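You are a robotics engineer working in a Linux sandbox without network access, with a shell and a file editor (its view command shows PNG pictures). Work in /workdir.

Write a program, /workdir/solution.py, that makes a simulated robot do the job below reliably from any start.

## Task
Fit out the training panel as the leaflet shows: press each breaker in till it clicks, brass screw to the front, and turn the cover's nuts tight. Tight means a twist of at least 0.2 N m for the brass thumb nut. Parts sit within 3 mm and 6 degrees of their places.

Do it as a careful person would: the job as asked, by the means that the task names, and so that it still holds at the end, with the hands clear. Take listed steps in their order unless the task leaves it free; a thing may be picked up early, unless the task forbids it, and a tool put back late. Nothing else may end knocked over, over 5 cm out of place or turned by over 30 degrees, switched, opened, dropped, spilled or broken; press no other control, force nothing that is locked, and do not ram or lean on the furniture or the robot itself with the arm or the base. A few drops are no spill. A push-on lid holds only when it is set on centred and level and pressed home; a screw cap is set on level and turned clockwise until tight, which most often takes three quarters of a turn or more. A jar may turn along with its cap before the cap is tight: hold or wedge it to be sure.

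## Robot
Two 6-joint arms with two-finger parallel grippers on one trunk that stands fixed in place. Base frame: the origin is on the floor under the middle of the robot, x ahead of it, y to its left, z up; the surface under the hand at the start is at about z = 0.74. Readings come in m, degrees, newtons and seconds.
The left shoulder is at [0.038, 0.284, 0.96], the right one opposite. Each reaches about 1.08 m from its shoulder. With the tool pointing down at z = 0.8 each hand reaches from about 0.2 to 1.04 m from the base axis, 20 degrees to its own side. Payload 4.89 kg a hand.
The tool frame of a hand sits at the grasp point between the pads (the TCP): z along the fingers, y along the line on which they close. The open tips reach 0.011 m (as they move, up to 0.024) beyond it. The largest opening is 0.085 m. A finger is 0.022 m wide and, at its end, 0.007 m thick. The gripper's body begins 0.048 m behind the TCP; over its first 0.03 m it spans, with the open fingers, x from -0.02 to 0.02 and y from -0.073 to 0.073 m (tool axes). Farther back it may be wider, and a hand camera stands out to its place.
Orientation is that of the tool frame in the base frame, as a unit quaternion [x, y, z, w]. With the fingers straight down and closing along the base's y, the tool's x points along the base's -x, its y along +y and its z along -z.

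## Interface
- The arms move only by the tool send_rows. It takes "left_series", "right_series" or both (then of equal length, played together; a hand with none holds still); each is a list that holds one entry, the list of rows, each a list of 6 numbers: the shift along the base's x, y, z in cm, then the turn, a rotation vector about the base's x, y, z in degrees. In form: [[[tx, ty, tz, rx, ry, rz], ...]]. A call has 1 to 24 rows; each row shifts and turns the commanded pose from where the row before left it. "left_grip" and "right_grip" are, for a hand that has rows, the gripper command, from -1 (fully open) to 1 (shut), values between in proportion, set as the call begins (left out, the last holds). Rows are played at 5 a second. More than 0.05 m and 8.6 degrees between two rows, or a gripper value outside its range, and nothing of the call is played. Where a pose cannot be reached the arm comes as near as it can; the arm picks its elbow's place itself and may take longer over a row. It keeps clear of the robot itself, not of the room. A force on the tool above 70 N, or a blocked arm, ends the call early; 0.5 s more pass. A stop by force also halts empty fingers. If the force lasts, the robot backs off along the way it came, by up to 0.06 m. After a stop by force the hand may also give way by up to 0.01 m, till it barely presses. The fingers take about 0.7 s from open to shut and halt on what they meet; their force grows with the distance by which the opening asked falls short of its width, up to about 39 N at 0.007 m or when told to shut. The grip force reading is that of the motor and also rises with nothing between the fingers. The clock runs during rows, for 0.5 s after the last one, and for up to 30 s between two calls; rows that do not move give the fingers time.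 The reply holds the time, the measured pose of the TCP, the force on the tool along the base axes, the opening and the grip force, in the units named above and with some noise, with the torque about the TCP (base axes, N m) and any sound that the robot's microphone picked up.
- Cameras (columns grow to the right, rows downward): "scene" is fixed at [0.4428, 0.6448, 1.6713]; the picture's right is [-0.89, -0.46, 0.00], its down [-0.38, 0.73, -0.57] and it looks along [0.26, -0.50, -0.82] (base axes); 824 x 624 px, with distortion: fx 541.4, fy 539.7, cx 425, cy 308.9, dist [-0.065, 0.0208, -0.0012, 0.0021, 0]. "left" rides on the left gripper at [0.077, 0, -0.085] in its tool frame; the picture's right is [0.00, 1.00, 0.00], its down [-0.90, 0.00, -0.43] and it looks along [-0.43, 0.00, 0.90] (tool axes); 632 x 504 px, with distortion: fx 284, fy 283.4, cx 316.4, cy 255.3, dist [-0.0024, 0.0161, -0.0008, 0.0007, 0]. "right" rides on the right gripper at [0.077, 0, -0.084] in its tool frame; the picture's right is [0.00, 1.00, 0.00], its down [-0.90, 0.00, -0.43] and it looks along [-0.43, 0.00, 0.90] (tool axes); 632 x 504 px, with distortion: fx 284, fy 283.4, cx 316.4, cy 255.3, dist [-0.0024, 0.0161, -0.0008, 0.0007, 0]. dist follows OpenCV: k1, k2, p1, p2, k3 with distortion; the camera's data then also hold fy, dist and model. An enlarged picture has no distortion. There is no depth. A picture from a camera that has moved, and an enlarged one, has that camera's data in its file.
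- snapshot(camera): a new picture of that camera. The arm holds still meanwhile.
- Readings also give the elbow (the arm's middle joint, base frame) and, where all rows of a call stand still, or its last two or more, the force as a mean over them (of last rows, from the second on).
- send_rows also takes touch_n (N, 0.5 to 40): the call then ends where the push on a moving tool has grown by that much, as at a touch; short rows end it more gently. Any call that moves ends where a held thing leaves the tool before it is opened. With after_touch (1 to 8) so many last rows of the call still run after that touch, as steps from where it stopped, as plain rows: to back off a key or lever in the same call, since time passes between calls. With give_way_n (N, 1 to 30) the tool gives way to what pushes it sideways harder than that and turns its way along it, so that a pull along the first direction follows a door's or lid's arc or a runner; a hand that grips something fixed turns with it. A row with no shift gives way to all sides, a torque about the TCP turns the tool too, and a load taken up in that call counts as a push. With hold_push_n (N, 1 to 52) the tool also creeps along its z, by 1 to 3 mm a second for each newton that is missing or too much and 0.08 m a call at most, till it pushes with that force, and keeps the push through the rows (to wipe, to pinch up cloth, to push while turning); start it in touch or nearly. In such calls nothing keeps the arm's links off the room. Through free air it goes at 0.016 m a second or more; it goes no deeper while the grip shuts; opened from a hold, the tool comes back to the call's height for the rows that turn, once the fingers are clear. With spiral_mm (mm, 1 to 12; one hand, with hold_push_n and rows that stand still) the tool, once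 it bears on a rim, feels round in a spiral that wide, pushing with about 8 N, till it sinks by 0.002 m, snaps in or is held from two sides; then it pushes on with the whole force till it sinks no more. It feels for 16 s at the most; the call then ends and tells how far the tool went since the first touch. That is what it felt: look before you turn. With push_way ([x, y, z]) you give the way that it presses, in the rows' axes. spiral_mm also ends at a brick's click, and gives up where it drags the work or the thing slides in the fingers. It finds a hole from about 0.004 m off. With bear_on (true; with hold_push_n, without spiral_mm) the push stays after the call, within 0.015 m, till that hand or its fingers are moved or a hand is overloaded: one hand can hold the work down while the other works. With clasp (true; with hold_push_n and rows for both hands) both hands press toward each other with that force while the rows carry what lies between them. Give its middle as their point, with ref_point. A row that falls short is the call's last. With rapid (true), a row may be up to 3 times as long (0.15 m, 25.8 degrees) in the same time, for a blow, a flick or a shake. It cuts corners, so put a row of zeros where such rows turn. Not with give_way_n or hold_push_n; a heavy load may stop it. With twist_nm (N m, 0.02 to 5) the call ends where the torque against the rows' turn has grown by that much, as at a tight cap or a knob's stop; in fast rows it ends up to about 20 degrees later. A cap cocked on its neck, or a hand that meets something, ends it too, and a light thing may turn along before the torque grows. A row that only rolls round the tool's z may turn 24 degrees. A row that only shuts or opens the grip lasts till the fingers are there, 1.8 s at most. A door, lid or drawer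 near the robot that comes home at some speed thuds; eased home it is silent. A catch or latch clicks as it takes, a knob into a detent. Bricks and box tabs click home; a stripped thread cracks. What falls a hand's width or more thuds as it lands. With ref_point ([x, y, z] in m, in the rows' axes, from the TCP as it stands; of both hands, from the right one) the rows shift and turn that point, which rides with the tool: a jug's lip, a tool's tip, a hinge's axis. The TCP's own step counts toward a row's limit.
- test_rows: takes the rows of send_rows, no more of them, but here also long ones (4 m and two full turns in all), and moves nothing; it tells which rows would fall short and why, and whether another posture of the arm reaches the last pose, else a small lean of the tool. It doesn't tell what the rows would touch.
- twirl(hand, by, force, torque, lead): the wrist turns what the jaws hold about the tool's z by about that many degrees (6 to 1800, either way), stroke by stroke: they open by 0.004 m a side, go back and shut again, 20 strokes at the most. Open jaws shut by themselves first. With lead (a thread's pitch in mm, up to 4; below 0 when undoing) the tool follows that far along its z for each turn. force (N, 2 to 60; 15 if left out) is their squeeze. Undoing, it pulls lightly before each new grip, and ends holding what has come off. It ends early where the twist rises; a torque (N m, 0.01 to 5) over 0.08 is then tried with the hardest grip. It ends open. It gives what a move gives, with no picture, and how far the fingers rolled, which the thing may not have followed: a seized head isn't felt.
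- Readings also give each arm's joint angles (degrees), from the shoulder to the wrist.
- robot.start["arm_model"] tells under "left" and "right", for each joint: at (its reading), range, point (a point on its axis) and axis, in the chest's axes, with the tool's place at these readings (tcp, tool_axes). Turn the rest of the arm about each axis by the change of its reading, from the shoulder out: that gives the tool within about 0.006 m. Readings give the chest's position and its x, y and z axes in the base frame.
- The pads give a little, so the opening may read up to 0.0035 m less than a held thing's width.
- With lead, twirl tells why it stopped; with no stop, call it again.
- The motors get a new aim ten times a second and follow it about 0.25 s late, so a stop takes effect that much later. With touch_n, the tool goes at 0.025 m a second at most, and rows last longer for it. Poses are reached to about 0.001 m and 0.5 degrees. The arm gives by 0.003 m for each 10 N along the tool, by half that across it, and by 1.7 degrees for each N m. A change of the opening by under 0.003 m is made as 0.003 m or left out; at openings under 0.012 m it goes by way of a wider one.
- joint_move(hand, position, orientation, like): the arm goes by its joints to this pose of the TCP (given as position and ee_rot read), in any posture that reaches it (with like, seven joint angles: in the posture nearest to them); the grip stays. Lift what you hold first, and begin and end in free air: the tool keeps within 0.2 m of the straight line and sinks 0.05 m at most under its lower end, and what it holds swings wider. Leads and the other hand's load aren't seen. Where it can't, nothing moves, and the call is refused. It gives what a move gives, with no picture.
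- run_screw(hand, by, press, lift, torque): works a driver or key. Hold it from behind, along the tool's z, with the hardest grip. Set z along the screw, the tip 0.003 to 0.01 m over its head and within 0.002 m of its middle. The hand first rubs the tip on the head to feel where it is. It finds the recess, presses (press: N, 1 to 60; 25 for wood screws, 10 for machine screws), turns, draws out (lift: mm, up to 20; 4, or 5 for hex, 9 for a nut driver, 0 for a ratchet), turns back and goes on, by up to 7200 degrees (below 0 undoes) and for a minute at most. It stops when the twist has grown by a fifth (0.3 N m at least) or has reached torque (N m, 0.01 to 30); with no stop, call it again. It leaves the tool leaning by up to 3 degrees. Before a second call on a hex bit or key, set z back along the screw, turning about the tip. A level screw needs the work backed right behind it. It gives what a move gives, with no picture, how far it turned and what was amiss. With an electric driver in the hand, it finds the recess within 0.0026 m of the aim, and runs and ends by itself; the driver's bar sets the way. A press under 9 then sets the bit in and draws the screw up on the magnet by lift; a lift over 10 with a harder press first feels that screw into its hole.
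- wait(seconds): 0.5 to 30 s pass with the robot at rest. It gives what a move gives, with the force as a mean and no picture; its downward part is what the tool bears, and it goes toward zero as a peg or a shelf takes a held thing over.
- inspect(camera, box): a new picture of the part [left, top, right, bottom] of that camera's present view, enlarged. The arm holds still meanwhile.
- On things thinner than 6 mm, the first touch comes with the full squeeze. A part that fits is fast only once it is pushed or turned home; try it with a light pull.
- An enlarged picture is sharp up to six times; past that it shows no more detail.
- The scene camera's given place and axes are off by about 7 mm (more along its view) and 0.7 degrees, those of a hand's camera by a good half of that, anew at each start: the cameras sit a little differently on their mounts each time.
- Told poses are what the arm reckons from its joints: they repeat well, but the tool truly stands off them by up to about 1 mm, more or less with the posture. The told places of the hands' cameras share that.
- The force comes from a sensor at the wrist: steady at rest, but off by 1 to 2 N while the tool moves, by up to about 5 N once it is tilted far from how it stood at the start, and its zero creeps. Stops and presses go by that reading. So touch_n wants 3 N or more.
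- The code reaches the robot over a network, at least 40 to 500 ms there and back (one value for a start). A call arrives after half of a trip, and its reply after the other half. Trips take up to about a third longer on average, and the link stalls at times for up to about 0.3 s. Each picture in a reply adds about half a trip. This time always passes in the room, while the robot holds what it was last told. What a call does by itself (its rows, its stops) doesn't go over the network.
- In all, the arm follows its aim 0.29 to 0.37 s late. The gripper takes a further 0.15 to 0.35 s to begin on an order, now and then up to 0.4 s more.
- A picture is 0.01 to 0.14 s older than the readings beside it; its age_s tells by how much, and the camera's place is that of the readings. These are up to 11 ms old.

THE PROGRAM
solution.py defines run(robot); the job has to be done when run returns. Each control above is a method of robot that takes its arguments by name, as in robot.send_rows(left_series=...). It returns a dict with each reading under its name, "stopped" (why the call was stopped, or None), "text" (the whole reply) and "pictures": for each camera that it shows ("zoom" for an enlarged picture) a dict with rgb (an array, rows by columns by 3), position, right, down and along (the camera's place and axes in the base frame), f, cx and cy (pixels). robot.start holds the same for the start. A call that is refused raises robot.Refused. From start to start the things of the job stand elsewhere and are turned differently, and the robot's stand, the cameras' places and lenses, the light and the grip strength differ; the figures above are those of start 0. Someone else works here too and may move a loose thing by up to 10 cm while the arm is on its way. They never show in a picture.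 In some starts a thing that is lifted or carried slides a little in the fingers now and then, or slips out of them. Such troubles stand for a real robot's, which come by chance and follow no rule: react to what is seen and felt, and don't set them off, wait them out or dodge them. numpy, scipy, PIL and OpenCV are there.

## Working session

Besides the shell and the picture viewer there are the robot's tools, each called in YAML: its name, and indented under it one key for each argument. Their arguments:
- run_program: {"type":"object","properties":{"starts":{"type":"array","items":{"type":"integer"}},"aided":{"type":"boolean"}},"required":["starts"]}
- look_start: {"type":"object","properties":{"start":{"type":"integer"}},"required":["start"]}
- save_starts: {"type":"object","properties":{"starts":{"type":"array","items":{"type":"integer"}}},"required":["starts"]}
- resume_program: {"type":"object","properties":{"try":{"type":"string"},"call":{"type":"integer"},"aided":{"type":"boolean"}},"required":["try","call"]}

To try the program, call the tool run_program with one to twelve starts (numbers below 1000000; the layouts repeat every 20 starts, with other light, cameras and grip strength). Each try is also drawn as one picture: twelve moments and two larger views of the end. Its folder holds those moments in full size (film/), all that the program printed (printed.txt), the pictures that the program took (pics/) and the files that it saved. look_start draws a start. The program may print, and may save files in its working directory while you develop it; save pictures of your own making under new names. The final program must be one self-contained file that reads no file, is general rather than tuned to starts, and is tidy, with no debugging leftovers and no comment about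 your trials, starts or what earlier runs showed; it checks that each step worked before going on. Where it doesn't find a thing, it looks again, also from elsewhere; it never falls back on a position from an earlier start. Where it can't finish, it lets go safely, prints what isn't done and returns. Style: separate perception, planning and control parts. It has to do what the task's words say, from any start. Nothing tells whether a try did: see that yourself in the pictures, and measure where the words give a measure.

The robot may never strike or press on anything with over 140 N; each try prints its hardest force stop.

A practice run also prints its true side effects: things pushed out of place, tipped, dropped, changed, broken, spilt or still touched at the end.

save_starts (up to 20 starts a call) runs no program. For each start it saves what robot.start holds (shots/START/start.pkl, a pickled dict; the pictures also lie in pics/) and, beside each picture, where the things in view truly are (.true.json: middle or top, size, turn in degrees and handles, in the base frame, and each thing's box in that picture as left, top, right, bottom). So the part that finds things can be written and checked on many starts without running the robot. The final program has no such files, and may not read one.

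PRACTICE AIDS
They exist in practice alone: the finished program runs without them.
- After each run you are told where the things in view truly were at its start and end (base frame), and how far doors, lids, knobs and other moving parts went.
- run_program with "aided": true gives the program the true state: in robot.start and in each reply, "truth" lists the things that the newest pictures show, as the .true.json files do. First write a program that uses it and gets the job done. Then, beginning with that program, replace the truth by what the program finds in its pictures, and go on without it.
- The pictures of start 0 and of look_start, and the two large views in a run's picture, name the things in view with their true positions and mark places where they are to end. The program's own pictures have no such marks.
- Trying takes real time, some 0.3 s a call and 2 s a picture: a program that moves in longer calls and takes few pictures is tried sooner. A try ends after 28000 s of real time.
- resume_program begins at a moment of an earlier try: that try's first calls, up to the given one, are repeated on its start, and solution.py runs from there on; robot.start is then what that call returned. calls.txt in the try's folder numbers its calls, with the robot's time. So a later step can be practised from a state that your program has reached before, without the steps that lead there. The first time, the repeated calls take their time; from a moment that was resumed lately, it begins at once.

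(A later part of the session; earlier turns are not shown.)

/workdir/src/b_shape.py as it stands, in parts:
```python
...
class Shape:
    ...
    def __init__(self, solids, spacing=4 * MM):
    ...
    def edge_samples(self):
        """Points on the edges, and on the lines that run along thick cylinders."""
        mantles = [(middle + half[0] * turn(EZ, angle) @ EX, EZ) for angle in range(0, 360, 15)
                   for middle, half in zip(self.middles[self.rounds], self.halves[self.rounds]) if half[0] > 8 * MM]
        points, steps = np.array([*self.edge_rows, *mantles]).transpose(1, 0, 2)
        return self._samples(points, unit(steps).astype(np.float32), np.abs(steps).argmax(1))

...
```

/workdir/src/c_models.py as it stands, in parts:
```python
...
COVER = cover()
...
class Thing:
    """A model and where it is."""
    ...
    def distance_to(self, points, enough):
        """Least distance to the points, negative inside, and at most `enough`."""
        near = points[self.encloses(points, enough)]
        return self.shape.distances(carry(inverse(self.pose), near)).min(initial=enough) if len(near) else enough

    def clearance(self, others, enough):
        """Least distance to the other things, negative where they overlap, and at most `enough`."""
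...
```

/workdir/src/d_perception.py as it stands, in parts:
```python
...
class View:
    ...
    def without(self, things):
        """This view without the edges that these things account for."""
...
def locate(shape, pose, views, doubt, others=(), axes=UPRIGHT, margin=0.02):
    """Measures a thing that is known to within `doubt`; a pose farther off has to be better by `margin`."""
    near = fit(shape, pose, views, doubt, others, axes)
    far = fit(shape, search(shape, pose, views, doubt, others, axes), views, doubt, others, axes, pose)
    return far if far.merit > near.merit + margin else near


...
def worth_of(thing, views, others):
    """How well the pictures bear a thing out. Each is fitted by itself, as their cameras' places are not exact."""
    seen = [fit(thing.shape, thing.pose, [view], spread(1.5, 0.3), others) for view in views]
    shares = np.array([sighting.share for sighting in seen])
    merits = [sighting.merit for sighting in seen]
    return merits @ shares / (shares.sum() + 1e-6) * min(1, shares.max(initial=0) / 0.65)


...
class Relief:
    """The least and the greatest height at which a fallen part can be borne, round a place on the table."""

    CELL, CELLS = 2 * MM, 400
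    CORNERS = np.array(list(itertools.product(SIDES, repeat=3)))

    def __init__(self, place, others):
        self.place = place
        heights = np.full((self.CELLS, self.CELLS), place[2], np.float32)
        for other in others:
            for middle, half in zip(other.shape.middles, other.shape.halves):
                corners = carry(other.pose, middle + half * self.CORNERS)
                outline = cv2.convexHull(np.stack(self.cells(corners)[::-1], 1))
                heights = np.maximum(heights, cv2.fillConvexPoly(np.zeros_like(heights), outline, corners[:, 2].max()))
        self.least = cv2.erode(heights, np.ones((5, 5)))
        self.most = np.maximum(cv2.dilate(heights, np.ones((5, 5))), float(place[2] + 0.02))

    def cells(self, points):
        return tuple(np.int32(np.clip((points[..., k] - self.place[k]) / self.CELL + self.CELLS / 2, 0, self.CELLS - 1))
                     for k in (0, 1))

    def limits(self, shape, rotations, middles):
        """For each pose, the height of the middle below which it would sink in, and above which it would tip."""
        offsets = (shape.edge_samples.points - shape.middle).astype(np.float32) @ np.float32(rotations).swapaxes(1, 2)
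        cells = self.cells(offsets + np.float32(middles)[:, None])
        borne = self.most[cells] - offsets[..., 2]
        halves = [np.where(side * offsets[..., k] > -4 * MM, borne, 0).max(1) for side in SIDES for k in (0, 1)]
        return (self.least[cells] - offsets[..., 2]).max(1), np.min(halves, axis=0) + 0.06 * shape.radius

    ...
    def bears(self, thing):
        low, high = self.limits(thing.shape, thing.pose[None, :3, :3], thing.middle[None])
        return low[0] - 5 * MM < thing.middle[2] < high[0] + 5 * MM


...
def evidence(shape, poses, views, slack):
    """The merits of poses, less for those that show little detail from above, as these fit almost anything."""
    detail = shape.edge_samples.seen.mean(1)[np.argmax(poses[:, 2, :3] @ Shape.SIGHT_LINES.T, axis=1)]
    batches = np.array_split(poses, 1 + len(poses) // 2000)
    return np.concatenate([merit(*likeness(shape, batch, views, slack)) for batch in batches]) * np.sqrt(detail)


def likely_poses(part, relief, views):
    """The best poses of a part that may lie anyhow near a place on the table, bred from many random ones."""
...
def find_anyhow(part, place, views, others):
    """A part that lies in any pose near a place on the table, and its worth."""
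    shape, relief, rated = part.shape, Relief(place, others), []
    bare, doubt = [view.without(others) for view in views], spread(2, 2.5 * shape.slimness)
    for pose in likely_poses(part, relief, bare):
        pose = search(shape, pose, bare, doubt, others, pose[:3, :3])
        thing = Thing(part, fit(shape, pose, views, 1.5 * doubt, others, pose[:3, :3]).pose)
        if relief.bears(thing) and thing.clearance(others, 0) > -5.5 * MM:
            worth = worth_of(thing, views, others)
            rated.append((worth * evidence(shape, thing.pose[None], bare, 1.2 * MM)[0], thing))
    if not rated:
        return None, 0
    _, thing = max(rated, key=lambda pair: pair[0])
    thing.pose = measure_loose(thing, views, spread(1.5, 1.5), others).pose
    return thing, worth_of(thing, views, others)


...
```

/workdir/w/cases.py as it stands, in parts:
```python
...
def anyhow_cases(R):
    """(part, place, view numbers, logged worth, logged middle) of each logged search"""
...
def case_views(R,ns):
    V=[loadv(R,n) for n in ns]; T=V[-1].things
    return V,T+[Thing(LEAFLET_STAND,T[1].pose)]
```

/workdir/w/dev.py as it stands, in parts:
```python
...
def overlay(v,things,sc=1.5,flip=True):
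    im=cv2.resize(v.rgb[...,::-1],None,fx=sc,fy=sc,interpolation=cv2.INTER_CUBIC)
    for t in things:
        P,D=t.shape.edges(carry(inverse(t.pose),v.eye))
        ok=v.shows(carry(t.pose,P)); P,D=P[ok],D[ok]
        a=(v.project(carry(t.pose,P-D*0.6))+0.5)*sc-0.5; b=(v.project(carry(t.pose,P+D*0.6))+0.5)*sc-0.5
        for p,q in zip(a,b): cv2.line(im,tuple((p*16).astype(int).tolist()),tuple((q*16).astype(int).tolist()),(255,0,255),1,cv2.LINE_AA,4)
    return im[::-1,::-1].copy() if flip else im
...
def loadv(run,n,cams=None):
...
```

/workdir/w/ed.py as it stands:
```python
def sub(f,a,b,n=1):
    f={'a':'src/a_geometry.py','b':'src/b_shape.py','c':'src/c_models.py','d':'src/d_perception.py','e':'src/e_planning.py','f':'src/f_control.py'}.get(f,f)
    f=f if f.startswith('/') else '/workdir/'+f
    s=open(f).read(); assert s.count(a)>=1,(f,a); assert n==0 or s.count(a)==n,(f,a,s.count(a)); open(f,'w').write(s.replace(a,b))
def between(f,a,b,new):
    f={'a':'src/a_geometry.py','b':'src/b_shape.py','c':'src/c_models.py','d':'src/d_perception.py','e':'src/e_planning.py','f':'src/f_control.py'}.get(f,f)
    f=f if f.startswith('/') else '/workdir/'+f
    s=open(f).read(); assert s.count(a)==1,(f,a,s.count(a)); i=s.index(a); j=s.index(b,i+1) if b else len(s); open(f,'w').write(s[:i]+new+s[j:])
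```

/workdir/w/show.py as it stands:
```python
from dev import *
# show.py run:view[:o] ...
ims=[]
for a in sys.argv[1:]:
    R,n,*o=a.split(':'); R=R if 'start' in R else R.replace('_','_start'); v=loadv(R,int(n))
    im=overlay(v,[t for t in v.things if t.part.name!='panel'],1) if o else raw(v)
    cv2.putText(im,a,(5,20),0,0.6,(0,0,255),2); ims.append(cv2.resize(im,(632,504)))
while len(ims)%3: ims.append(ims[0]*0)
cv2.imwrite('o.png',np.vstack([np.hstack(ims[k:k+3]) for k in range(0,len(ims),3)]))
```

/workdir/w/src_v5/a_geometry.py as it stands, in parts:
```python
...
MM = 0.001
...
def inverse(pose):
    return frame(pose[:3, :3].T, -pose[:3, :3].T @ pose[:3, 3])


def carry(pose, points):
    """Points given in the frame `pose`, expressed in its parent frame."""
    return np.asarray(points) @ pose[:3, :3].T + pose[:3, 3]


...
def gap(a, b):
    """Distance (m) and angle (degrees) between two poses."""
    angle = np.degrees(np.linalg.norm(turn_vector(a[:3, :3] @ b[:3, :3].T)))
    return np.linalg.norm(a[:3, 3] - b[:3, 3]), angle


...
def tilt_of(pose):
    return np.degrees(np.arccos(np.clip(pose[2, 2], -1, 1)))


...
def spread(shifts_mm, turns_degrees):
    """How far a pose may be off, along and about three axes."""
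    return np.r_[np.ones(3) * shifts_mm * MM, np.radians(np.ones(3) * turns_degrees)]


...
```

```bash
cd /workdir && cat w/t43.py w/t44.py w/cases.py w/dev.py w/par.sh w/build.sh w/debug.py w/drops.py w/ed.py; ls runs
```

```text
# recall of find_anyhow over the logged searches; args: run[:name filter]
from cases import *
TRUE={('017_start54','neutral bar'):(795,151,764),('017_start49','cover'):(758,170,800),('017_start45','neutral bar'):(615.1,-80,774.5)}
for a in sys.argv[1:]:
    R,*flt=a.split(':'); R=R.replace('_','_start'); seen=set()
    for part,place,ns,w0,m0 in anyhow_cases(R):
        if flt and not re.search(flt[0],part.name): continue
        true=TRUE.get((R,part.name)); true=np.array(true)/1000 if true else (m0 if w0 and w0>0.6 else None)
        near=true is not None and np.abs(true-place)[:2].max()<0.13
        key=(part.name,near,*np.round(place[:2]/0.03))
        if key in seen and not (near and len(flt)>1): continue
        seen.add(key); V,O=case_views(R,ns); t=time.time(); th,w=find_anyhow(part,place,V,O)
        e=th and true is not None and np.linalg.norm(th.middle-true)*1000
        print(a[:6],ns[0],part.name[:7],'near' if near else 'far ',f'{time.time()-t:.0f}s was {w0} now {w:.2f}',th and f'e{e:.0f} t{tilt_of(th.pose):.0f}', '' if (near and th and e<5 and w>0.5) or (not near and (w<0.5 or (th and true is not None and e<5))) else '<<<<',flush=True)
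from cases import *
def dbg(R,n,part,pose):
    place,ns=[(c[1],c[2]) for c in anyhow_cases(R) if c[2][0]==n][0]; V,O=case_views(R,ns); S=part.shape
    pose=locate(S,pose,V,spread(3,3),O).pose
    th=Thing(part,pose); rel=Relief(place,O); bare=[v.without(O) for v in V]
    print(n,'worth',worth_of(th,V,O),'limits',np.array(rel.limits(S,pose[None,:3,:3],th.middle[None])).ravel(),th.middle,'ev',[evidence(S,pose[None],bare,share*S.radius).round(2) for share in 0.12*0.7**np.arange(5)])
    for v in V: print('   ',np.array(fit(S,pose,[v],spread(1.5,0.3),O)[1:]))
    L=likely_poses(part,rel,bare); print(evidence(S,np.array(L),bare,0.03*S.radius)[:10],[round(gap(p,pose)[0]*1000) for p in L])
    return [overlay(v,[Thing(part,L[0])],1) for v in V[:3]]
V,O=case_views('017_start49',[130,131,132,133]); c=find_anyhow(COVER,np.array([670.6,168.4,740.7])/1000,V,O)[0].pose
ims=dbg('017_start49',118,COVER,c)+dbg('017_start54',51,NEUTRAL_BAR,pickle.load(open('k/bar54.pkl','rb')))
ims=[cv2.resize(i,(632,504)) for i in ims]
cv2.imwrite('o.png',np.vstack([np.hstack(ims[k:k+3]) for k in range(0,len(ims),3)]))
from dev import *
def anyhow_cases(R):
    """(part, place, view numbers, logged worth, logged middle) of each logged search"""
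    out=[]
    for l in open(f'/workdir/runs/{R}/log.txt'):
        m=re.search(r'anyhow (.*) \d+s \[([^\]]*)\] \[([^\]]*)\] (.*)',l)
        if m:
            r=re.match(r'\(([\d.]+), array\(\[([^\]]*)\]',m[4])
            out.append((PARTS[m[1]],np.array(m[2].split(),float)/1000,[int(x) for x in m[3].split(',')],r and float(r[1]),r and np.array(r[2].split(','),float)/1000))
    return out
def case_views(R,ns):
    V=[loadv(R,n) for n in ns]; T=V[-1].things
    return V,T+[Thing(LEAFLET_STAND,T[1].pose)]
import sys,glob,pickle,time,os
sys.path.insert(0,'/workdir/w')
from mont import mont
for _f in sorted(glob.glob('/workdir/src/*.py')): exec(compile(open(_f).read(),_f,'exec'))
np.set_printoptions(suppress=True,precision=3,linewidth=170)
S8=[0,1,4,5,6,10,13,14,15,16]
NAMES={'training panel':PANEL,'panel leaflet':LEAFLET,'neutral bar':NEUTRAL_BAR,'ground bar':GROUND_BAR,'panel cover':COVER,'main breaker':MAIN,'twenty amp breaker':BREAKERS[0],'fifteen amp breaker':BREAKERS[1],'ground fault breaker':BREAKERS[2],'brass thumb nut':NUT}
def load8(s):
    L,tr,st=pickle.load(open(f'/workdir/runs/008_start{s}/log.pkl','rb'))
    cams={'left':Camera(),'right':Camera()}; V={}
    for tag,d,o in L:
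        k,side=tag.split('_'); tool=frame(Rotation.from_quat(d[side+'_ee_rot']).as_matrix(),d[side+'_position']); v=View(o['pictures']['zoom'],cams[side],tool,hand_things(tool,85)); v.tool=tool; v.side=side; V.setdefault(k,[]).append(v)
    for side,c in cams.items(): c.balance([v for v in V['survey'] if v.side==side])
    return V,cams,[t for t in tr if t['name'] in NAMES],st
def overlay(v,things,sc=1.5,flip=True):
    im=cv2.resize(v.rgb[...,::-1],None,fx=sc,fy=sc,interpolation=cv2.INTER_CUBIC)
    for t in things:
        P,D=t.shape.edges(carry(inverse(t.pose),v.eye))
        ok=v.shows(carry(t.pose,P)); P,D=P[ok],D[ok]
        a=(v.project(carry(t.pose,P-D*0.6))+0.5)*sc-0.5; b=(v.project(carry(t.pose,P+D*0.6))+0.5)*sc-0.5
        for p,q in zip(a,b): cv2.line(im,tuple((p*16).astype(int).tolist()),tuple((q*16).astype(int).tolist()),(255,0,255),1,cv2.LINE_AA,4)
    return im[::-1,::-1].copy() if flip else im
STOCK=list(zip(PARTS,(1,3,3,2,1,1,2,1)))
PARTS={p.name:p for p in NAMES.values()}
def loadv(run,n,cams=None):
    d=pickle.load(open(f'/workdir/runs/{run}/v{n}.pkl','rb')); p=dict(d['picture']); p['rgb']=cv2.imdecode(p['rgb'],1)
    c=Camera(); c.mount=d['mount']; c.table_colour=d['colour']
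    if cams: c=cams[d['side']]
    v=View(p,c,d['tool'],hand_things(d['tool'],d['opening'])); v.d=d; v.side=d['side']; v.tool=d['tool']
    v.seats=[Seat(PARTS[n],pl) for n,pl in d['filled']]
    v.things=[Thing(fitted_panel(v.seats) if n=='panel' else PARTS[n],q) for n,q in d['things']]
    v.load=d['load'] and Thing(PARTS[d['load'][0]],d['tool']@d['load'][1])
    return v
def raw(v,sc=1): return cv2.resize(v.rgb[::-1,::-1,::-1],None,fx=sc,fy=sc,interpolation=cv2.INTER_CUBIC)
import json,re
def truth(s):
    out=[]
    for f in glob.glob(f'/workdir/shots/{s%20}/pics/000_*.true.json'):
        for t in json.load(open(f))['things']:
            if t['name'] in NAMES and not any(o['name']==t['name'] and o['centre']==t['centre'] for o in out): out.append(t)
    return out
def vn(R,call): return int([l for l in open(f'/workdir/runs/{R}/log.txt') if re.match(rf'\s*{call} .*view',l)][0].split()[-1])
def runstart(R): return int(R.split('start')[1])
def first_look(R):
    """survey, calibration views, fresh cameras"""
    if R.startswith('008'):
        V,cams,tr,st=load8(runstart(R)); return V['survey'],V['cal'],cams
    L=open(f'/workdir/runs/{R}/log.txt').read().split('\n'); n=0; ns=[]; cams={'left':Camera(),'right':Camera()}
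    for l in L:
        if 'detect' in l: break
        n+=' view ' in l
    S=[loadv(R,k,cams) for k in range(n)]
    for side,c in cams.items(): c.balance([v for v in S if v.side==side])
    last=max([i for i,l in enumerate(L) if 'calibrate' in l],default=0)
    for l in L[:last]:
        if 'detect' in l: ns=[]
        if ' view ' in l: ns.append(int(l.split()[-1]))
    return S,[loadv(R,k,cams) for k in ns],cams
def prepared(R):
    """survey views, calibrated cameras, panel, leaflet"""
    S,C,cams=first_look(R); f=f'/workdir/w/k/{R}.pkl'
    if not os.path.exists(f):
        P,w=find_panel(PANEL,S,Region(0.74,Table(S,0.74).carries)); P.pose=frame(turn(EZ,yaw_of(P.pose)),P.pose[:3,3]); pose=calibrate(P,C)
        if R.startswith('008'): T=pickle.load(open(f'/workdir/w/k/k{runstart(R)}.pkl','rb'))[0]
        else: T=loadv(R,max(int(l.split()[-1]) for l in open(f'/workdir/runs/{R}/log.txt').read().split('MOVE')[0].split('\n') if ' view ' in l)).d['things']
        pickle.dump((pose,dict(T)['leaflet'],{k:c.mount for k,c in cams.items()}),open(f,'wb'))
    pose,leaf,mounts=pickle.load(open(f,'rb'))
    for k,m in mounts.items(): cams[k].mount=m
    return S,cams,Thing(PANEL,pose),Thing(LEAFLET,leaf)
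#!/bin/bash
# usage: par.sh script starts...
s=$1; shift
export OMP_NUM_THREADS=1 OPENBLAS_NUM_THREADS=1
printf "%s\n" "$@" | xargs -P2 -I{} sh -c "python3 $s {} > /tmp/out_{}.txt 2>&1"
for i in "$@"; do cat /tmp/out_$i.txt; done
#!/bin/bash
cd /workdir
cat src/*.py > solution.py
for f in "$@"; do cat w/$f.py >> solution.py; done
python3 -m pyflakes solution.py 2>/dev/null; python3 -c "import ast;ast.parse(open('solution.py').read())"; wc -l solution.py


# ---------------- development logging ----------------
import pickle as _pk, time as _tm, traceback as _tb
np.set_printoptions(suppress=True, precision=1, linewidth=200)
_LOG = open('log.txt', 'w'); _W = []; _VIEWS = []; _N = [0]
def _log(*a):
    clock = _W[0].arms['left'].readings['clock'] if _W else 0
    print(f'{_N[0]:4d} {clock:6.1f}', *a, file=_LOG, flush=True)
def _pan(p):
    P = _W[0].scene.panel
    return carry(inverse(P.pose), p) * 1000 if P else p * 1000
def _wrap(owner, name, after):
    f = owner[name] if isinstance(owner, dict) else getattr(owner, name)
    def g(*a, **k):
        r = f(*a, **k); after(r, *a, **k); return r
    if isinstance(owner, dict): owner[name] = g
    else: setattr(owner, name, g)
_wrap(Worker, '__init__', lambda r, s, robot: _W.append(s))
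_call = Arm.call
def _dcall(s, control, **k):
    _N[0] += 1
    try: return _call(s, control, **k)
    finally:
        o = s.readings; rows = k.get(s.side + '_series', [[]])[0]
        opt = {a: (round(b, 2) if isinstance(b, float) else b) for a, b in k.items() if 'series' not in a}
        _log('   ', s.side[0], control[:5], len(rows), opt, 'at', _pan(s.pose[:3, 3]), 'F', s.read('contact_force'), 'w', round(s.opening, 1), s.sounds[-1:] if s.sounds and s.sounds[-1] else '', (o['stopped'] or '')[:150],
             [l for l in o['text'].split('\n') if l.startswith(('fingers', 'strokes'))] if control == 'twirl' else '')
Arm.call = _dcall
def _looked(v, s, *a):
    _N[0] += 1; v.number = len(_VIEWS); _VIEWS.append(0)
    _pk.dump(dict(picture=dict(rgb=cv2.imencode('.png', v.rgb)[1], right=v.told[:3, 0], down=v.told[:3, 1], along=v.told[:3, 2], position=v.told[:3, 3], f=v.focal, cx=v.centre[0], cy=v.centre[1]), side=s.side, tool=s.pose, opening=s.opening,
                  mount=s.camera.mount, colour=s.camera.table_colour, load=s.load and (s.load.part.name, s.load.pose), filled=[(q.part.name, q.place) for q in _W[0].scene.filled],
                  things=[(t.part.name, t.pose) for t in _W[0].scene.things()]), open(f'v{v.number}.pkl', 'wb'))
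    _log('  view', v.number)
_wrap(Arm, 'look', _looked)
_locate = locate; _quiet = [0]
def locate(shape, pose, views, doubt, others=(), axes=UPRIGHT, margin=0.02):
    r = _locate(shape, pose, views, doubt, others, axes, margin)
    if not _quiet[0]:
        name = ([p.name for p in (LEAFLET, *PARTS) if p.shape is shape] + ['panel'])[0]
        _log('  locate', name, f'merit {r.merit:.2f} share {r.share:.2f} moved', axes.T @ (carry(r.pose, shape.middle) - carry(pose, shape.middle)) * 1000, np.degrees(axes.T @ turn_vector(r.pose[:3, :3] @ pose[:3, :3].T)))
    return r
def _hush(name, after):
    f = globals()[name]
    def g(*a):
        _quiet[0] += 1; t = _tm.process_time()
        try: r = f(*a)
        finally: _quiet[0] -= 1
        after(r, _tm.process_time() - t, *a); return r
    globals()[name] = g
_hush('detect', lambda r, t, part, *a: _log('detect', part.name, f'{t:.1f}s', [(round(float(w), 2), (q.middle * 1000).round().tolist(), round(yaw_of(q.pose)), round(tilt_of(q.pose))) for q, w in r]))
_hush('find_anyhow', lambda r, t, part, place, views, *a: _log('anyhow', part.name, f'{t:.0f}s', place * 1000, [v.number for v in views], r[0] and (round(float(r[1]), 2), r[0].middle * 1000, 'panel', _pan(r[0].middle), 'tilt', round(tilt_of(r[0].pose)))))
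_hush('calibrate', lambda r, t, *a: _log('calibrate', r is not None and (r[:3, 3] * 1000, round(yaw_of(r), 2)), [np.r_[q.camera.mount[:3, 3] * 1000, np.degrees(turn_vector(q.camera.mount[:3, :3]))] for q in _W[0].arms.values()]))
_hush('measure_held', lambda r, t, th, tool, *a: _log('  held', th.part.name, f'support {r.support:.2f} share {r.share:.2f} moved', tool[:3, :3].T @ (carry(r.pose, th.shape.middle) - th.middle) * 1000, np.degrees(tool[:3, :3].T @ turn_vector(r.pose[:3, :3] @ th.pose[:3, :3].T))))
_wrap(Planner, 'next_move', lambda m, *a: _log('MOVE', m and (m.side, m.thing.part.name, m.thing.middle * 1000, 'tilt', round(tilt_of(m.thing.pose)), 'grip', m.grasp.grip.width, 'lean', round(180 - tilt_of(m.thing.pose @ m.grasp.hold)), 'seat' if m.seat else 'relay', np.array(m.seat.place) * 1000 if m.seat else m.target[:3, 3] * 1000)))
_wrap(Mishap, '__init__', lambda r, s, *a: _log('MISHAP', a))
_wrap(Scene, 'fill', lambda r, s, seat: _log('FILLED', seat.part.name))
Job.MOST_MISHAPS = 5


# ---------------- development: deliberate drops over the panel ----------------
Job.MOST_MISHAPS = 5
_rng = [None]; _dropped = {}
_lower = Worker.lower_into_seat
def _dlower(s, arm, move):
    _rng[0] = _rng[0] or np.random.default_rng(int(abs(s.scene.panel.pose[0, 3]) * 1e9))
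    r = _rng[0]; key = move.seat.place
    if key not in _dropped:
        _dropped[key] = 1
        if r.random() < (0.33 if move.seat.part in BREAKERS else 0.5):
            high = CRUISE + swing(arm.load) - move.seat.place[2]
            goal = raised(s.seated_tool(arm, move), high)
            for other in s.arms.values():
                if other is not arm: s.park(other)
            route = s.planner.route(arm.side, arm.pose, goal, arm.opening, arm.load)
            if route:
                d = max(0, r.uniform(-0.015, 0.11))
                far = [p for p in route if np.linalg.norm((p - goal)[:2, 3]) > d]; near = route[len(far):][:1]
                a, b = ([arm.pose] + far)[-1], near[0]
                b = shifted(b, (d - np.linalg.norm((b - goal)[:2, 3])) * unit((a - b)[:3, 3] + 1e-9))
                arm.follow(far + [b, b])
                if d: arm.glide(arm.pose @ frame(turn(EY, r.uniform(-6, 6)) @ turn(EX, r.uniform(-3, 3))), 0.01)
                _log('DROP', move.thing.part.name, round(d * 1000))
                arm.release(move.grasp.grip.width + 4)
                raise Mishap('dropped on purpose')
    return _lower(s, arm, move)
Worker.lower_into_seat = _dlower
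def sub(f,a,b,n=1):
    f={'a':'src/a_geometry.py','b':'src/b_shape.py','c':'src/c_models.py','d':'src/d_perception.py','e':'src/e_planning.py','f':'src/f_control.py'}.get(f,f)
    f=f if f.startswith('/') else '/workdir/'+f
    s=open(f).read(); assert s.count(a)>=1,(f,a); assert n==0 or s.count(a)==n,(f,a,s.count(a)); open(f,'w').write(s.replace(a,b))
def between(f,a,b,new):
    f={'a':'src/a_geometry.py','b':'src/b_shape.py','c':'src/c_models.py','d':'src/d_perception.py','e':'src/e_planning.py','f':'src/f_control.py'}.get(f,f)
    f=f if f.startswith('/') else '/workdir/'+f
    s=open(f).read(); assert s.count(a)==1,(f,a,s.count(a)); i=s.index(a); j=s.index(b,i+1) if b else len(s); open(f,'w').write(s[:i]+new+s[j:])
002_start3
003_start3
004_start3
005_start3
006_start3
007_start3
008_start0
008_start1
008_start10
008_start13
008_start14
008_start15
008_start16
008_start4
008_start5
008_start6
009_start4
010_start11
010_start2
010_start7
010_start8
011_start20
011_start21
011_start23
011_start24
011_start25
011_start26
011_start29
011_start30
011_start33
011_start34
011_start35
011_start36
012_start20
012_start23
012_start24
012_start25
012_start29
012_start34
013_start40
013_start42
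013_start43
013_start44
013_start47
013_start48
013_start51
013_start52
014_start43
014_start47
014_start52
014_start53
014_start56
014_start57
014_start58
014_start59
015_start56
016_start0
017_start41
017_start45
017_start46
017_start49
017_start54
017_start56
```

```bash
cd /workdir/w && cp -r ../src src_v7a && cat > t45.py <<'EOF'
from cases import *
R='017_start49'
for c in anyhow_cases(R): print(c[0].name,c[1],c[2],c[3],c[4])
V,O=case_views(R,[130,131,132,133]); th,w=find_anyhow(COVER,np.array([670.6,168.4,740.7])/1000,V,O); print(w,th.middle,tilt_of(th.pose))
pickle.dump(th.pose,open('k/cover49.pkl','wb'))
pts=carry(th.pose,COVER.shape.edge_samples.points)
for o in O:
    rel=Relief(np.array([670.6,168.4,740.7])/1000,[o]); d=rel.least[rel.cells(pts)]-pts[:,2]; k=d.argmax()
    print(o.part.name,d[k],pts[k],carry(inverse(o.pose),pts[k]))
EOF
python3 t45.py
```

```text
ground bar [0.617 0.092 0.741] [35, 36, 37, 38] 0.74 [0.67  0.115 0.769]
main breaker [0.688 0.147 0.741] [56, 57, 58, 59] 0.69 [0.685 0.152 0.795]
red breaker [0.665 0.027 0.741] [89, 90, 91, 92] 0.78 [0.665 0.027 0.785]
cover [0.68  0.16  0.741] [118, 119, 120, 121] 0.27 [0.769 0.039 0.897]
cover [0.68  0.16  0.741] [122, 123, 124, 125] 0.29 [0.765 0.016 0.899]
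cover [ 0.664 -0.001  0.741] [126, 127, 128, 129] 0.28 [0.786 0.121 0.89 ]
cover [0.671 0.168 0.741] [130, 131, 132, 133] 0.15 [0.753 0.002 0.906]
cover [0.68  0.16  0.741] [142, 143, 144, 145] 0.19 [0.775 0.084 0.903]
cover [0.68  0.16  0.741] [146, 147, 148, 149] 0.23 [0.768 0.01  0.904]
cover [ 0.663 -0.001  0.741] [150, 151, 152, 153] 0.18 [0.766 0.16  0.896]
cover [0.671 0.169 0.741] [154, 155, 156, 157] 0.29 [0.761 0.043 0.9  ]
cover [0.68  0.16  0.741] [165, 166, 167, 168] 0.21 [0.787 0.019 0.917]
cover [0.68  0.16  0.741] [169, 170, 171, 172] 0.32 [0.765 0.033 0.9  ]
cover [ 0.663 -0.001  0.741] [173, 174, 175, 176] 0.23 [ 0.759 -0.124  0.894]
cover [0.671 0.169 0.741] [177, 178, 179, 180] 0.23 [ 0.724 -0.028  0.885]
thumb nut [0.76  0.31  0.741] [181, 182, 183, 184] 0.58 [0.76  0.31  0.759]
cover [0.68  0.16  0.741] [192, 193, 194, 195] 0.3 [0.763 0.044 0.904]
cover [0.68  0.16  0.741] [196, 197, 198, 199] 0.2 [0.792 0.247 0.901]
cover [ 0.663 -0.001  0.741] [200, 201, 202, 203] 0.25 [ 0.764 -0.084  0.896]
cover [0.67  0.169 0.741] [204, 205, 206, 207] 0.25 [0.77  0.231 0.903]
cover [0.68  0.16  0.741] [216, 217, 218, 219] 0.28 [0.767 0.039 0.898]
cover [0.68  0.16  0.741] [220, 221, 222, 223] 0.26 [0.784 0.24  0.901]
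cover [ 0.664 -0.001  0.741] [224, 225, 226, 227] 0.18 [0.71  0.191 0.901]
cover [0.671 0.169 0.741] [228, 229, 230, 231] 0.14 [ 0.722 -0.005  0.917]
0.801019611816025 [0.758 0.17  0.8  ] 26.176390306205104
panel -0.00814486246188828 [0.682 0.21  0.82 ] [-0.127  0.01   0.079]
leaflet -0.009020465999373672 [0.828 0.315 0.75 ] [-0.277 -0.036  0.06 ]
thumb nut -0.009020465999373672 [0.828 0.315 0.75 ] [-0.012  0.003  0.001]
thumb nut -0.009020465999373672 [0.828 0.315 0.75 ] [0.069 0.006 0.001]
stand -0.009020465999373672 [0.828 0.315 0.75 ] [-0.277 -0.036  0.06 ]
```

```bash
cd /workdir/w && cat > t45.py <<'EOF'
from cases import *
R='017_start49'
pose=pickle.load(open('k/cover49.pkl','rb'))
for part,place,ns,_,_ in anyhow_cases(R)[3:7]:
  V,O=case_views(R,ns); th=Thing(COVER,locate(COVER.shape,pose,V,spread(3,3),O).pose); print(ns,th.middle,gap(th.pose,pose),worth_of(th,V,O))
  pts=carry(th.pose,COVER.shape.edge_samples.points)
  for o in O:
    rel=Relief(place,[o]); d=rel.least[rel.cells(pts)]-pts[:,2]; k=d.argmax()
    print('  ',o.part.name,d[k].round(4),pts[k],carry(inverse(o.pose),pts[k]),o.middle,tilt_of(o.pose))
EOF
python3 t45.py; python3 show.py 017_49:118:o 017_49:119:o 017_49:120:o 017_49:121:o
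```

```text
[118, 119, 120, 121] [0.758 0.17  0.8  ] (np.float64(0.0004252244760664767), np.float64(0.05389185488730076)) 0.7924883995879043
   panel -0.0077 [0.682 0.21  0.819] [-0.127  0.01   0.078] [0.667 0.083 0.78 ] 1.7075472925031877e-06
   leaflet -0.0087 [0.828 0.315 0.749] [-0.277 -0.036  0.06 ] [0.948 0.025 0.877] 59.164604344602495
   thumb nut 0.0217 [0.828 0.315 0.749] [-0.001  0.004 -0.001] [0.829 0.31  0.761] 0.00048202006490977053
   thumb nut -0.0087 [0.828 0.315 0.749] [ 0.066 -0.02  -0.   ] [0.76 0.31 0.76] 0.00031579354883198244
   stand -0.0087 [0.828 0.315 0.749] [-0.277 -0.036  0.06 ] [0.975 0.022 0.857] 59.164604344602495
[122, 123, 124, 125] [0.758 0.17  0.8  ] (np.float64(0.0004365534992631156), np.float64(0.02673583357674653)) 0.794250184743166
   panel -0.0077 [0.683 0.21  0.819] [-0.127  0.01   0.078] [0.667 0.083 0.78 ] 1.7075472925031877e-06
   leaflet -0.0086 [0.829 0.315 0.749] [-0.277 -0.036  0.059] [0.948 0.025 0.877] 59.164604344602495
   thumb nut -0.0086 [0.829 0.315 0.749] [-0.011  0.003  0.   ] [0.839 0.309 0.759] 0.00028431816144968607
   thumb nut -0.0086 [0.829 0.315 0.749] [0.069 0.006 0.   ] [0.76 0.31 0.76] 0.0001837776282038114
   stand -0.0086 [0.829 0.315 0.749] [-0.277 -0.036  0.059] [0.975 0.022 0.857] 59.164604344602495
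[126, 127, 128, 129] [0.757 0.17  0.8  ] (np.float64(0.0007955110839525657), np.float64(0.1225208268997482)) 0.8576391078058097
   panel -0.0078 [0.682 0.21  0.819] [-0.127  0.009  0.078] [0.667 0.083 0.78 ] 1.7075472925031877e-06
   leaflet -0.0087 [0.828 0.315 0.749] [-0.278 -0.037  0.06 ] [0.948 0.025 0.877] 59.164604344602495
   thumb nut -0.0087 [0.828 0.315 0.749] [-0.013  0.004  0.001] [0.839 0.309 0.759] 0.00028431816144968607
   thumb nut -0.0087 [0.828 0.315 0.749] [0.068 0.007 0.   ] [0.76 0.31 0.76] 0.0001837776282038114
   stand -0.0087 [0.828 0.315 0.749] [-0.278 -0.037  0.06 ] [0.975 0.022 0.857] 59.164604344602495
[130, 131, 132, 133] [0.758 0.17  0.8  ] (np.float64(1.7740900483739746e-06), np.float64(0.001037569518968685)) 0.8054796328402717
   panel -0.0081 [0.682 0.21  0.82 ] [-0.127  0.01   0.079] [0.667 0.083 0.78 ] 1.7075472925031877e-06
   leaflet -0.009 [0.828 0.315 0.75 ] [-0.277 -0.036  0.06 ] [0.948 0.025 0.877] 59.164604344602495
   thumb nut -0.009 [0.828 0.315 0.75 ] [-0.012  0.003  0.001] [0.839 0.309 0.759] 0.00028431816144968607
   thumb nut -0.009 [0.828 0.315 0.75 ] [0.069 0.006 0.001] [0.76 0.31 0.76] 0.0001837776282038114
   stand -0.009 [0.828 0.315 0.75 ] [-0.277 -0.036  0.06 ] [0.975 0.022 0.857] 59.164604344602495
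```

View /workdir/w/o.png

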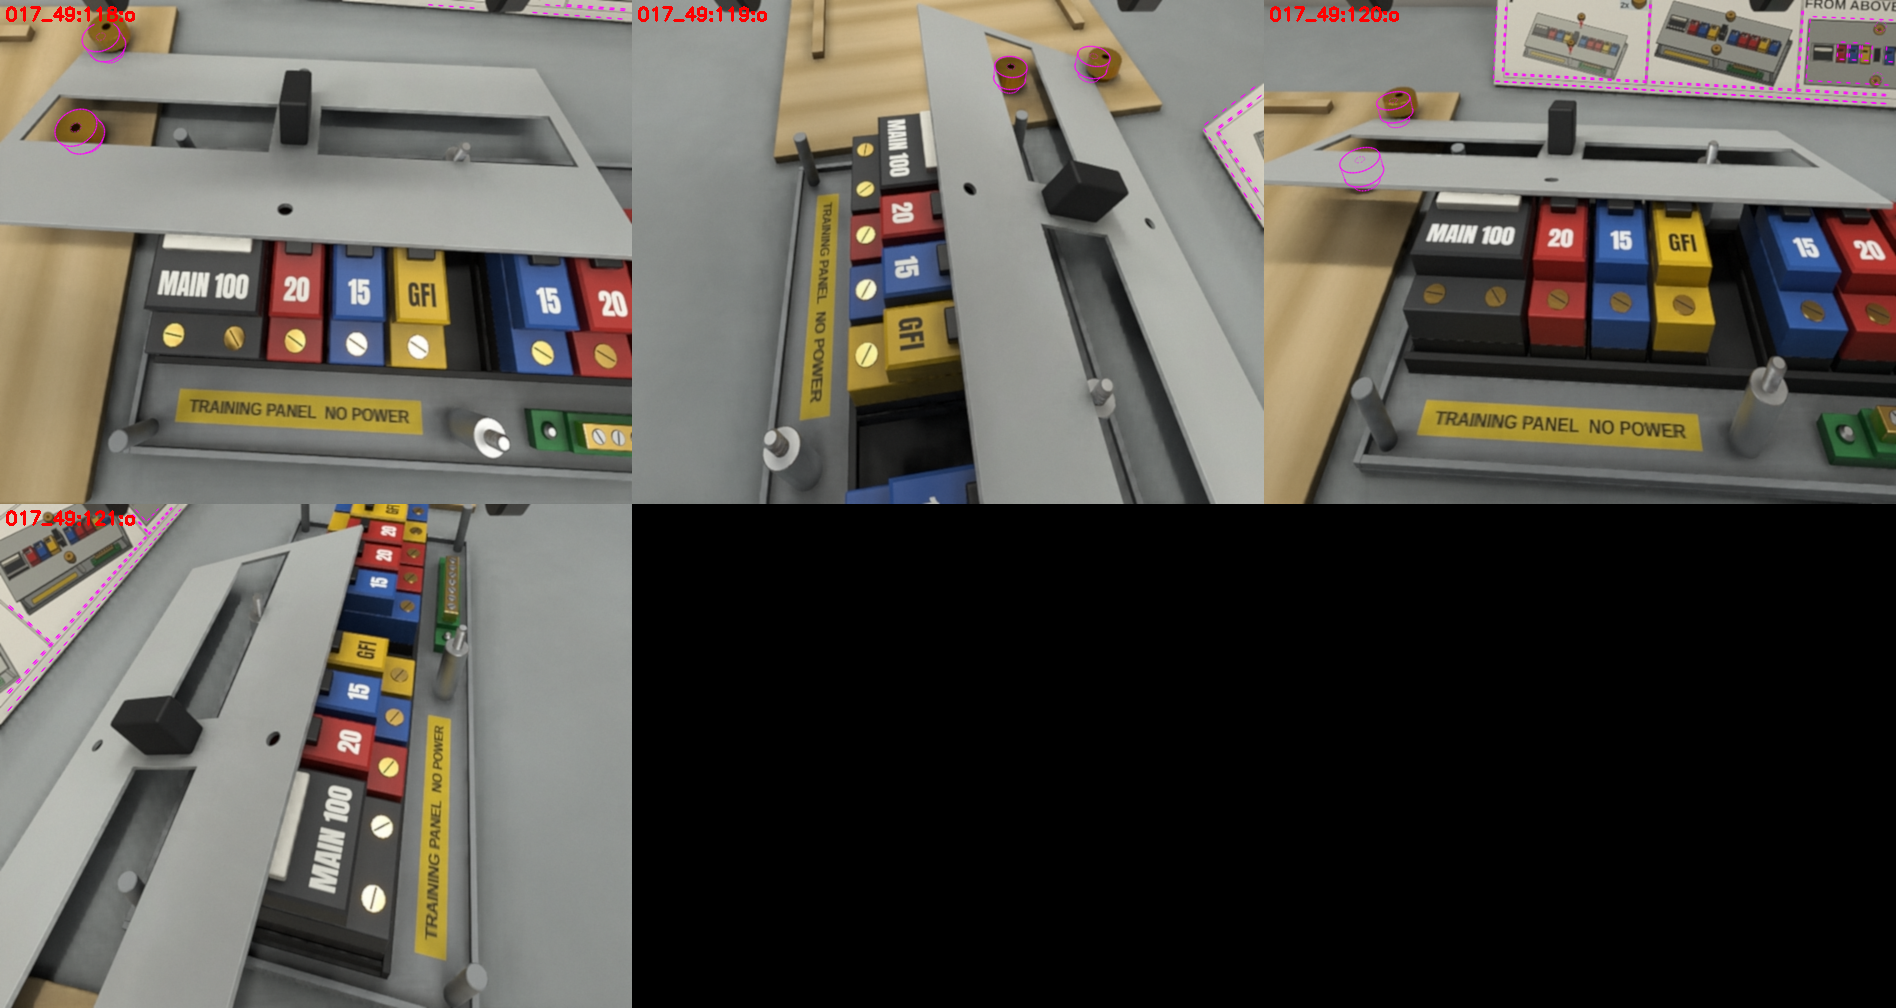

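```bash
cd /workdir/w && python3 - <<'EOF'
from ed import *
between('d','    def __init__(self, place, others):\n        self.place = place','    def cells(self, points):','''    def __init__(self, place, others):
        self.place = place
        self.fixed = [other for other in others if not other.part.grips]
        self.least = cv2.erode(self.heights(self.fixed), np.ones((5, 5)))
        self.most = np.maximum(cv2.dilate(self.heights(others), np.ones((5, 5))), float(place[2] + 0.02))

    def heights(self, things):
        heights = np.full((self.CELLS, self.CELLS), self.place[2], np.float32)
        for thing in things:
            for middle, half in zip(thing.shape.middles, thing.shape.halves):
                corners = carry(thing.pose, middle + half * self.CORNERS)
                outline = cv2.convexHull(np.stack(self.cells(corners)[::-1], 1))
                heights = np.maximum(heights, cv2.fillConvexPoly(np.zeros_like(heights), outline, corners[:, 2].max()))
        return heights

''')
sub('d','''        return low[0] - 5 * MM < thing.middle[2] < high[0] + 5 * MM
''','''        return low[0] - 5 * MM < thing.middle[2] < high[0] + 5 * MM and thing.clearance(self.fixed, 0) > -5.5 * MM
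''')
sub('d','''        if relief.bears(thing) and thing.clearance(others, 0) > -5.5 * MM:
''','''        if relief.bears(thing) and all(other.distance_to(thing.middle[None], 0) >= 0 for other in others):
''')
sub('d','''    """The least and the greatest height at which a fallen part can be borne, round a place on the table."""
''','''    """The least and the greatest height at which a fallen part can be borne, round a place on the table.

    Loose things may bear it, but may as well have been pushed aside.
    """
''')
EOF
time ./par.sh t43.py 017_49 017_54:neutral
```

```text
017_49 35 ground  near 18s was 0.74 now 0.74 e0 t95 
017_49 56 main br near 18s was 0.69 now 0.69 e0 t0 
017_49 89 red bre near 15s was 0.78 now 0.78 e0 t0 
017_49 118 cover near 16s was 0.27 now 0.80 e0 t26 
017_49 126 cover far  15s was 0.28 now 0.85 e1 t26 
017_49 130 cover near 17s was 0.15 now 0.80 e1 t26 
017_49 181 thumb n far  19s was 0.58 now 0.57 e0 t0 <<<<
017_54 31 neutral near 19s was None now 0.63 e0 t69 
017_54 39 neutral far  18s was None now 0.31 e721 t94 
017_54 47 neutral far  17s was 0.36 now 0.38 e53 t68 
017_54 51 neutral near 20s was 0.42 now 0.43 e19 t67 <<<<
017_54 71 neutral far  23s was 0.23 now 0.22 e273 t85 
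017_54 107 neutral far  21s was 0.24 now 0.30 e283 t170 
017_54 139 neutral far  20s was 0.18 now 0.23 e550 t69 
017_54 166 neutral far  20s was 0.25 now 0.25 e280 t85 
017_54 191 neutral far  20s was 0.25 now 0.24 e280 t85 
real	2m59.904s
user	4m50.407s
sys	0m4.385s
```

```bash
cd /workdir/w && time ./par.sh t43.py 017_56 017_41 017_45 017_46 014_47 014_52 014_53 014_57
```

```text
017_56 31 neutral near 20s was 0.81 now 0.81 e0 t18 
017_56 48 ground  near 16s was 0.89 now 0.89 e0 t90 
017_56 61 ground  near 16s was 0.9 now 0.90 e0 t90 
017_56 84 main br near 20s was 0.73 now 0.73 e0 t11 
017_56 113 blue br near 21s was 0.81 now 0.80 e0 t90 
017_56 136 red bre near 21s was 0.82 now 0.82 e0 t90 
017_56 149 yellow  near 21s was 0.85 now 0.85 e0 t40 
017_56 172 red bre near 16s was 0.77 now 0.77 e0 t21 
017_41 35 ground  near 20s was 0.79 now 0.79 e0 t0 
017_41 60 blue br near 16s was 0.73 now 0.73 e0 t15 
017_41 69 yellow  near 20s was 0.8 now 0.80 e0 t0 
017_41 120 blue br near 15s was 0.7 now 0.70 e0 t3 
017_41 141 thumb n near 20s was 0.9 now 0.90 e0 t0 
017_45 31 neutral near 16s was 0.47 now 0.78 e0 t0 
017_45 35 neutral far  19s was None now 0.26 e206 t87 
017_45 43 neutral far  17s was 0.76 now 0.76 e0 t0 
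017_45 64 main br near 21s was 0.77 now 0.77 e0 t0 
017_45 68 blue br near 21s was 0.76 now 0.75 e0 t0 
017_45 81 main br near 20s was 0.73 now 0.73 e0 t90 
017_45 97 main br near 21s was 0.77 now 0.77 e0 t0 
017_45 114 red bre near 20s was 0.78 now 0.77 e0 t0 
017_45 127 red bre near 19s was 0.69 now 0.70 e0 t49 
017_45 131 blue br near 19s was 0.69 now 0.69 e0 t0 
017_45 163 red bre near 15s was 0.72 now 0.72 e0 t14 
017_45 198 thumb n near 19s was 0.86 now 0.86 e0 t0 
017_45 215 thumb n near 20s was 0.87 now 0.87 e0 t0 
017_46 31 neutral near 19s was 0.73 now 0.73 e0 t90 
017_46 52 neutral near 19s was 0.64 now 0.65 e0 t0 
017_46 77 blue br near 20s was 0.75 now 0.75 e0 t90 
017_46 92 blue br near 22s was 0.7 now 0.71 e0 t90 
017_46 110 yellow  near 18s was 0.85 now 0.85 e0 t151 
017_46 123 yellow  near 18s was 0.82 now 0.82 e0 t152 
017_46 165 yellow  near 17s was 0.71 now 0.71 e0 t73 
017_46 179 yellow  near 21s was 0.73 now 0.73 e0 t73 
017_46 211 blue br near 20s was 0.79 now 0.79 e0 t90 
017_46 241 thumb n near 19s was 0.88 now 0.87 e0 t0 
014_47 71 blue br far  17s was 0.44 now 0.31 e0 t146 
014_47 75 blue br near 17s was 0.85 now 0.36 e12 t90 <<<<
014_52 43 red bre near 24s was 0.81 now 0.81 e0 t0 
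014_52 47 blue br near 23s was 0.79 now 0.79 e0 t0 
014_52 97 thumb n near 21s was 0.89 now 0.89 e0 t180 
014_52 110 thumb n near 20s was 0.9 now 0.91 e0 t0 
014_53 22 blue br near 23s was 0.72 now 0.71 e0 t0 
014_53 43 main br near 22s was 0.75 now 0.75 e0 t0 
014_53 68 blue br near 23s was 0.73 now 0.73 e0 t0 
014_53 72 blue br far  21s was 0.28 now 0.29 e0 t37 
014_53 105 red bre near 20s was 0.79 now 0.80 e0 t0 
014_53 128 blue br near 20s was 0.75 now 0.75 e0 t90 
014_57 51 red bre near 23s was 0.79 now 0.78 e0 t0 
014_57 97 thumb n near 20s was 0.83 now 0.83 e0 t0 
real	8m23.355s
user	15m48.356s
sys	0m17.738s
```

```bash
cd /workdir/w && grep -n -E "MOVE|MISHAP|anyhow|FILLED" ../runs/014_start47/log.txt | sed -n 10,30p; cat > t46.py <<'EOF'
from cases import *
R='014_start47'
part,place,ns,w0,m0=[c for c in anyhow_cases(R) if c[2][0]==75][0]
V,O=case_views(R,ns); S=part.shape; print(place,m0)
T=loadv(R,ns[-1]+1).things; true=min([t for t in T if t.part is part],key=lambda t:np.linalg.norm(t.middle-m0)); print(true.middle)
rel=Relief(place,O); bare=[v.without(O) for v in V]; pose=true.pose
print('worth',worth_of(true,V,O),'limits',np.array(rel.limits(S,pose[None,:3,:3],true.middle[None])).ravel(),'ev',[evidence(S,pose[None],bare,share*S.radius).round(2) for share in 0.12*0.7**np.arange(5)])
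L=likely_poses(part,rel,bare); print(evidence(S,np.array(L),bare,0.03*S.radius)[:10],[np.round([gap(p,pose)[0]*1000,gap(p,pose)[1]]).tolist() for p in L])
th,w=find_anyhow(part,place,V,O)
ims=[overlay(v,[true],1) for v in V]+[overlay(v,[th],1) for v in V]
ims=[cv2.resize(i,(474,378)) for i in ims]
cv2.imwrite('o.png',np.vstack([np.hstack(ims[k:k+4]) for k in range(0,len(ims),4)]))
EOF
python3 t46.py
```

```text
207: 141  367.4 FILLED blue breaker
208: 141  367.4 MOVE ('right', 'yellow breaker', array([ 741. , -462.3,  779.2]), 'tilt', 0, 'grip', 42, 'lean', 0, 'seat', array([-28. ,   0. ,   9.5]))
236: 159  410.3 FILLED yellow breaker
237: 159  410.3 MOVE ('right', 'blue breaker', array([ 745.3, -404.6,  781.8]), 'tilt', 0, 'grip', 42, 'lean', 0, 'seat', array([28. ,  0. ,  9.5]))
264: 177  453.5 FILLED blue breaker
265: 177  453.5 MOVE ('right', 'red breaker', array([ 637.6, -293.5,  782.8]), 'tilt', 0, 'grip', 42, 'lean', 0, 'seat', array([56. ,  0. ,  9.5]))
293: 195  496.9 FILLED red breaker
294: 195  496.9 MOVE ('right', 'red breaker', array([ 642.8, -242. ,  780.7]), 'tilt', 0, 'grip', 42, 'lean', 0, 'seat', array([84. ,  0. ,  9.5]))
321: 213  540.2 FILLED red breaker
322: 213  540.2 MOVE ('right', 'yellow breaker', array([ 631. , -346.1,  781. ]), 'tilt', 0, 'grip', 42, 'lean', 0, 'seat', array([112. ,   0. ,   9.5]))
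348: 231  583.3 FILLED yellow breaker
349: 231  583.3 MOVE ('right', 'blue breaker', array([ 751.9, -348.9,  782.2]), 'tilt', 0, 'grip', 42, 'lean', 0, 'seat', array([140. ,   0. ,   9.5]))
359: 240  605.0 MISHAP ('the blue breaker slipped from the grip',)
389: 268  658.4 anyhow blue breaker 14s [ 765.3 -184.   740.6] [71, 72, 73, 74] (0.44, array([ 817.2, -296.1,  764.6]), 'panel', array([ 160.1, -289.6,   24.7]), 'tilt', 73)
401: 276  704.4 anyhow blue breaker 13s [ 802.6 -298.3  740.6] [75, 76, 77, 78] (0.85, array([ 816.7, -293.1,  760.7]), 'panel', array([ 159.8, -286.6,   20.7]), 'tilt', 90)
402: 276  704.4 MOVE ('right', 'blue breaker', array([ 816.7, -293.1,  760.7]), 'tilt', 90, 'grip', 42, 'lean', 45, 'relay', array([ 900. , -400. ,  740.6]))
420: 291  755.6 MOVE ('right', 'blue breaker', array([ 900.7, -399.8,  773.6]), 'tilt', 0, 'grip', 42, 'lean', 0, 'seat', array([140. ,   0. ,   9.5]))
446: 309  794.4 FILLED blue breaker
447: 309  794.4 MOVE ('left', 'cover', array([707.1, 339.6, 774.9]), 'tilt', 0, 'grip', 34, 'lean', 0, 'seat', array([ 0. ,  0. , 55.2]))
474: 328  842.2 FILLED cover
475: 328  842.2 MOVE ('left', 'thumb nut', array([824.5, 217.1, 761.6]), 'tilt', 0, 'grip', 26, 'lean', 0, 'seat', array([ 0. , 62. , 58.2]))
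[ 0.803 -0.298  0.741] [ 0.817 -0.293  0.761]
[ 0.817 -0.293  0.761]
worth 0.8498720599483415 limits [1.025 0.776] ev [array([0.39]), array([0.44]), array([0.47]), array([0.48]), array([0.48])]
[0.208 0.204 0.174 0.167 0.165 0.163 0.163 0.162 0.162 0.152] [[6.0, 168.0], [6.0, 15.0], [10.0, 146.0], [12.0, 176.0], [17.0, 152.0], [19.0, 48.0], [13.0, 19.0], [20.0, 27.0], [20.0, 34.0], [55.0, 175.0], [14.0, 40.0], [16.0, 171.0], [8.0, 33.0], [13.0, 174.0], [18.0, 132.0], [15.0, 16.0], [24.0, 169.0], [15.0, 10.0], [25.0, 14.0], [47.0, 80.0]]
```

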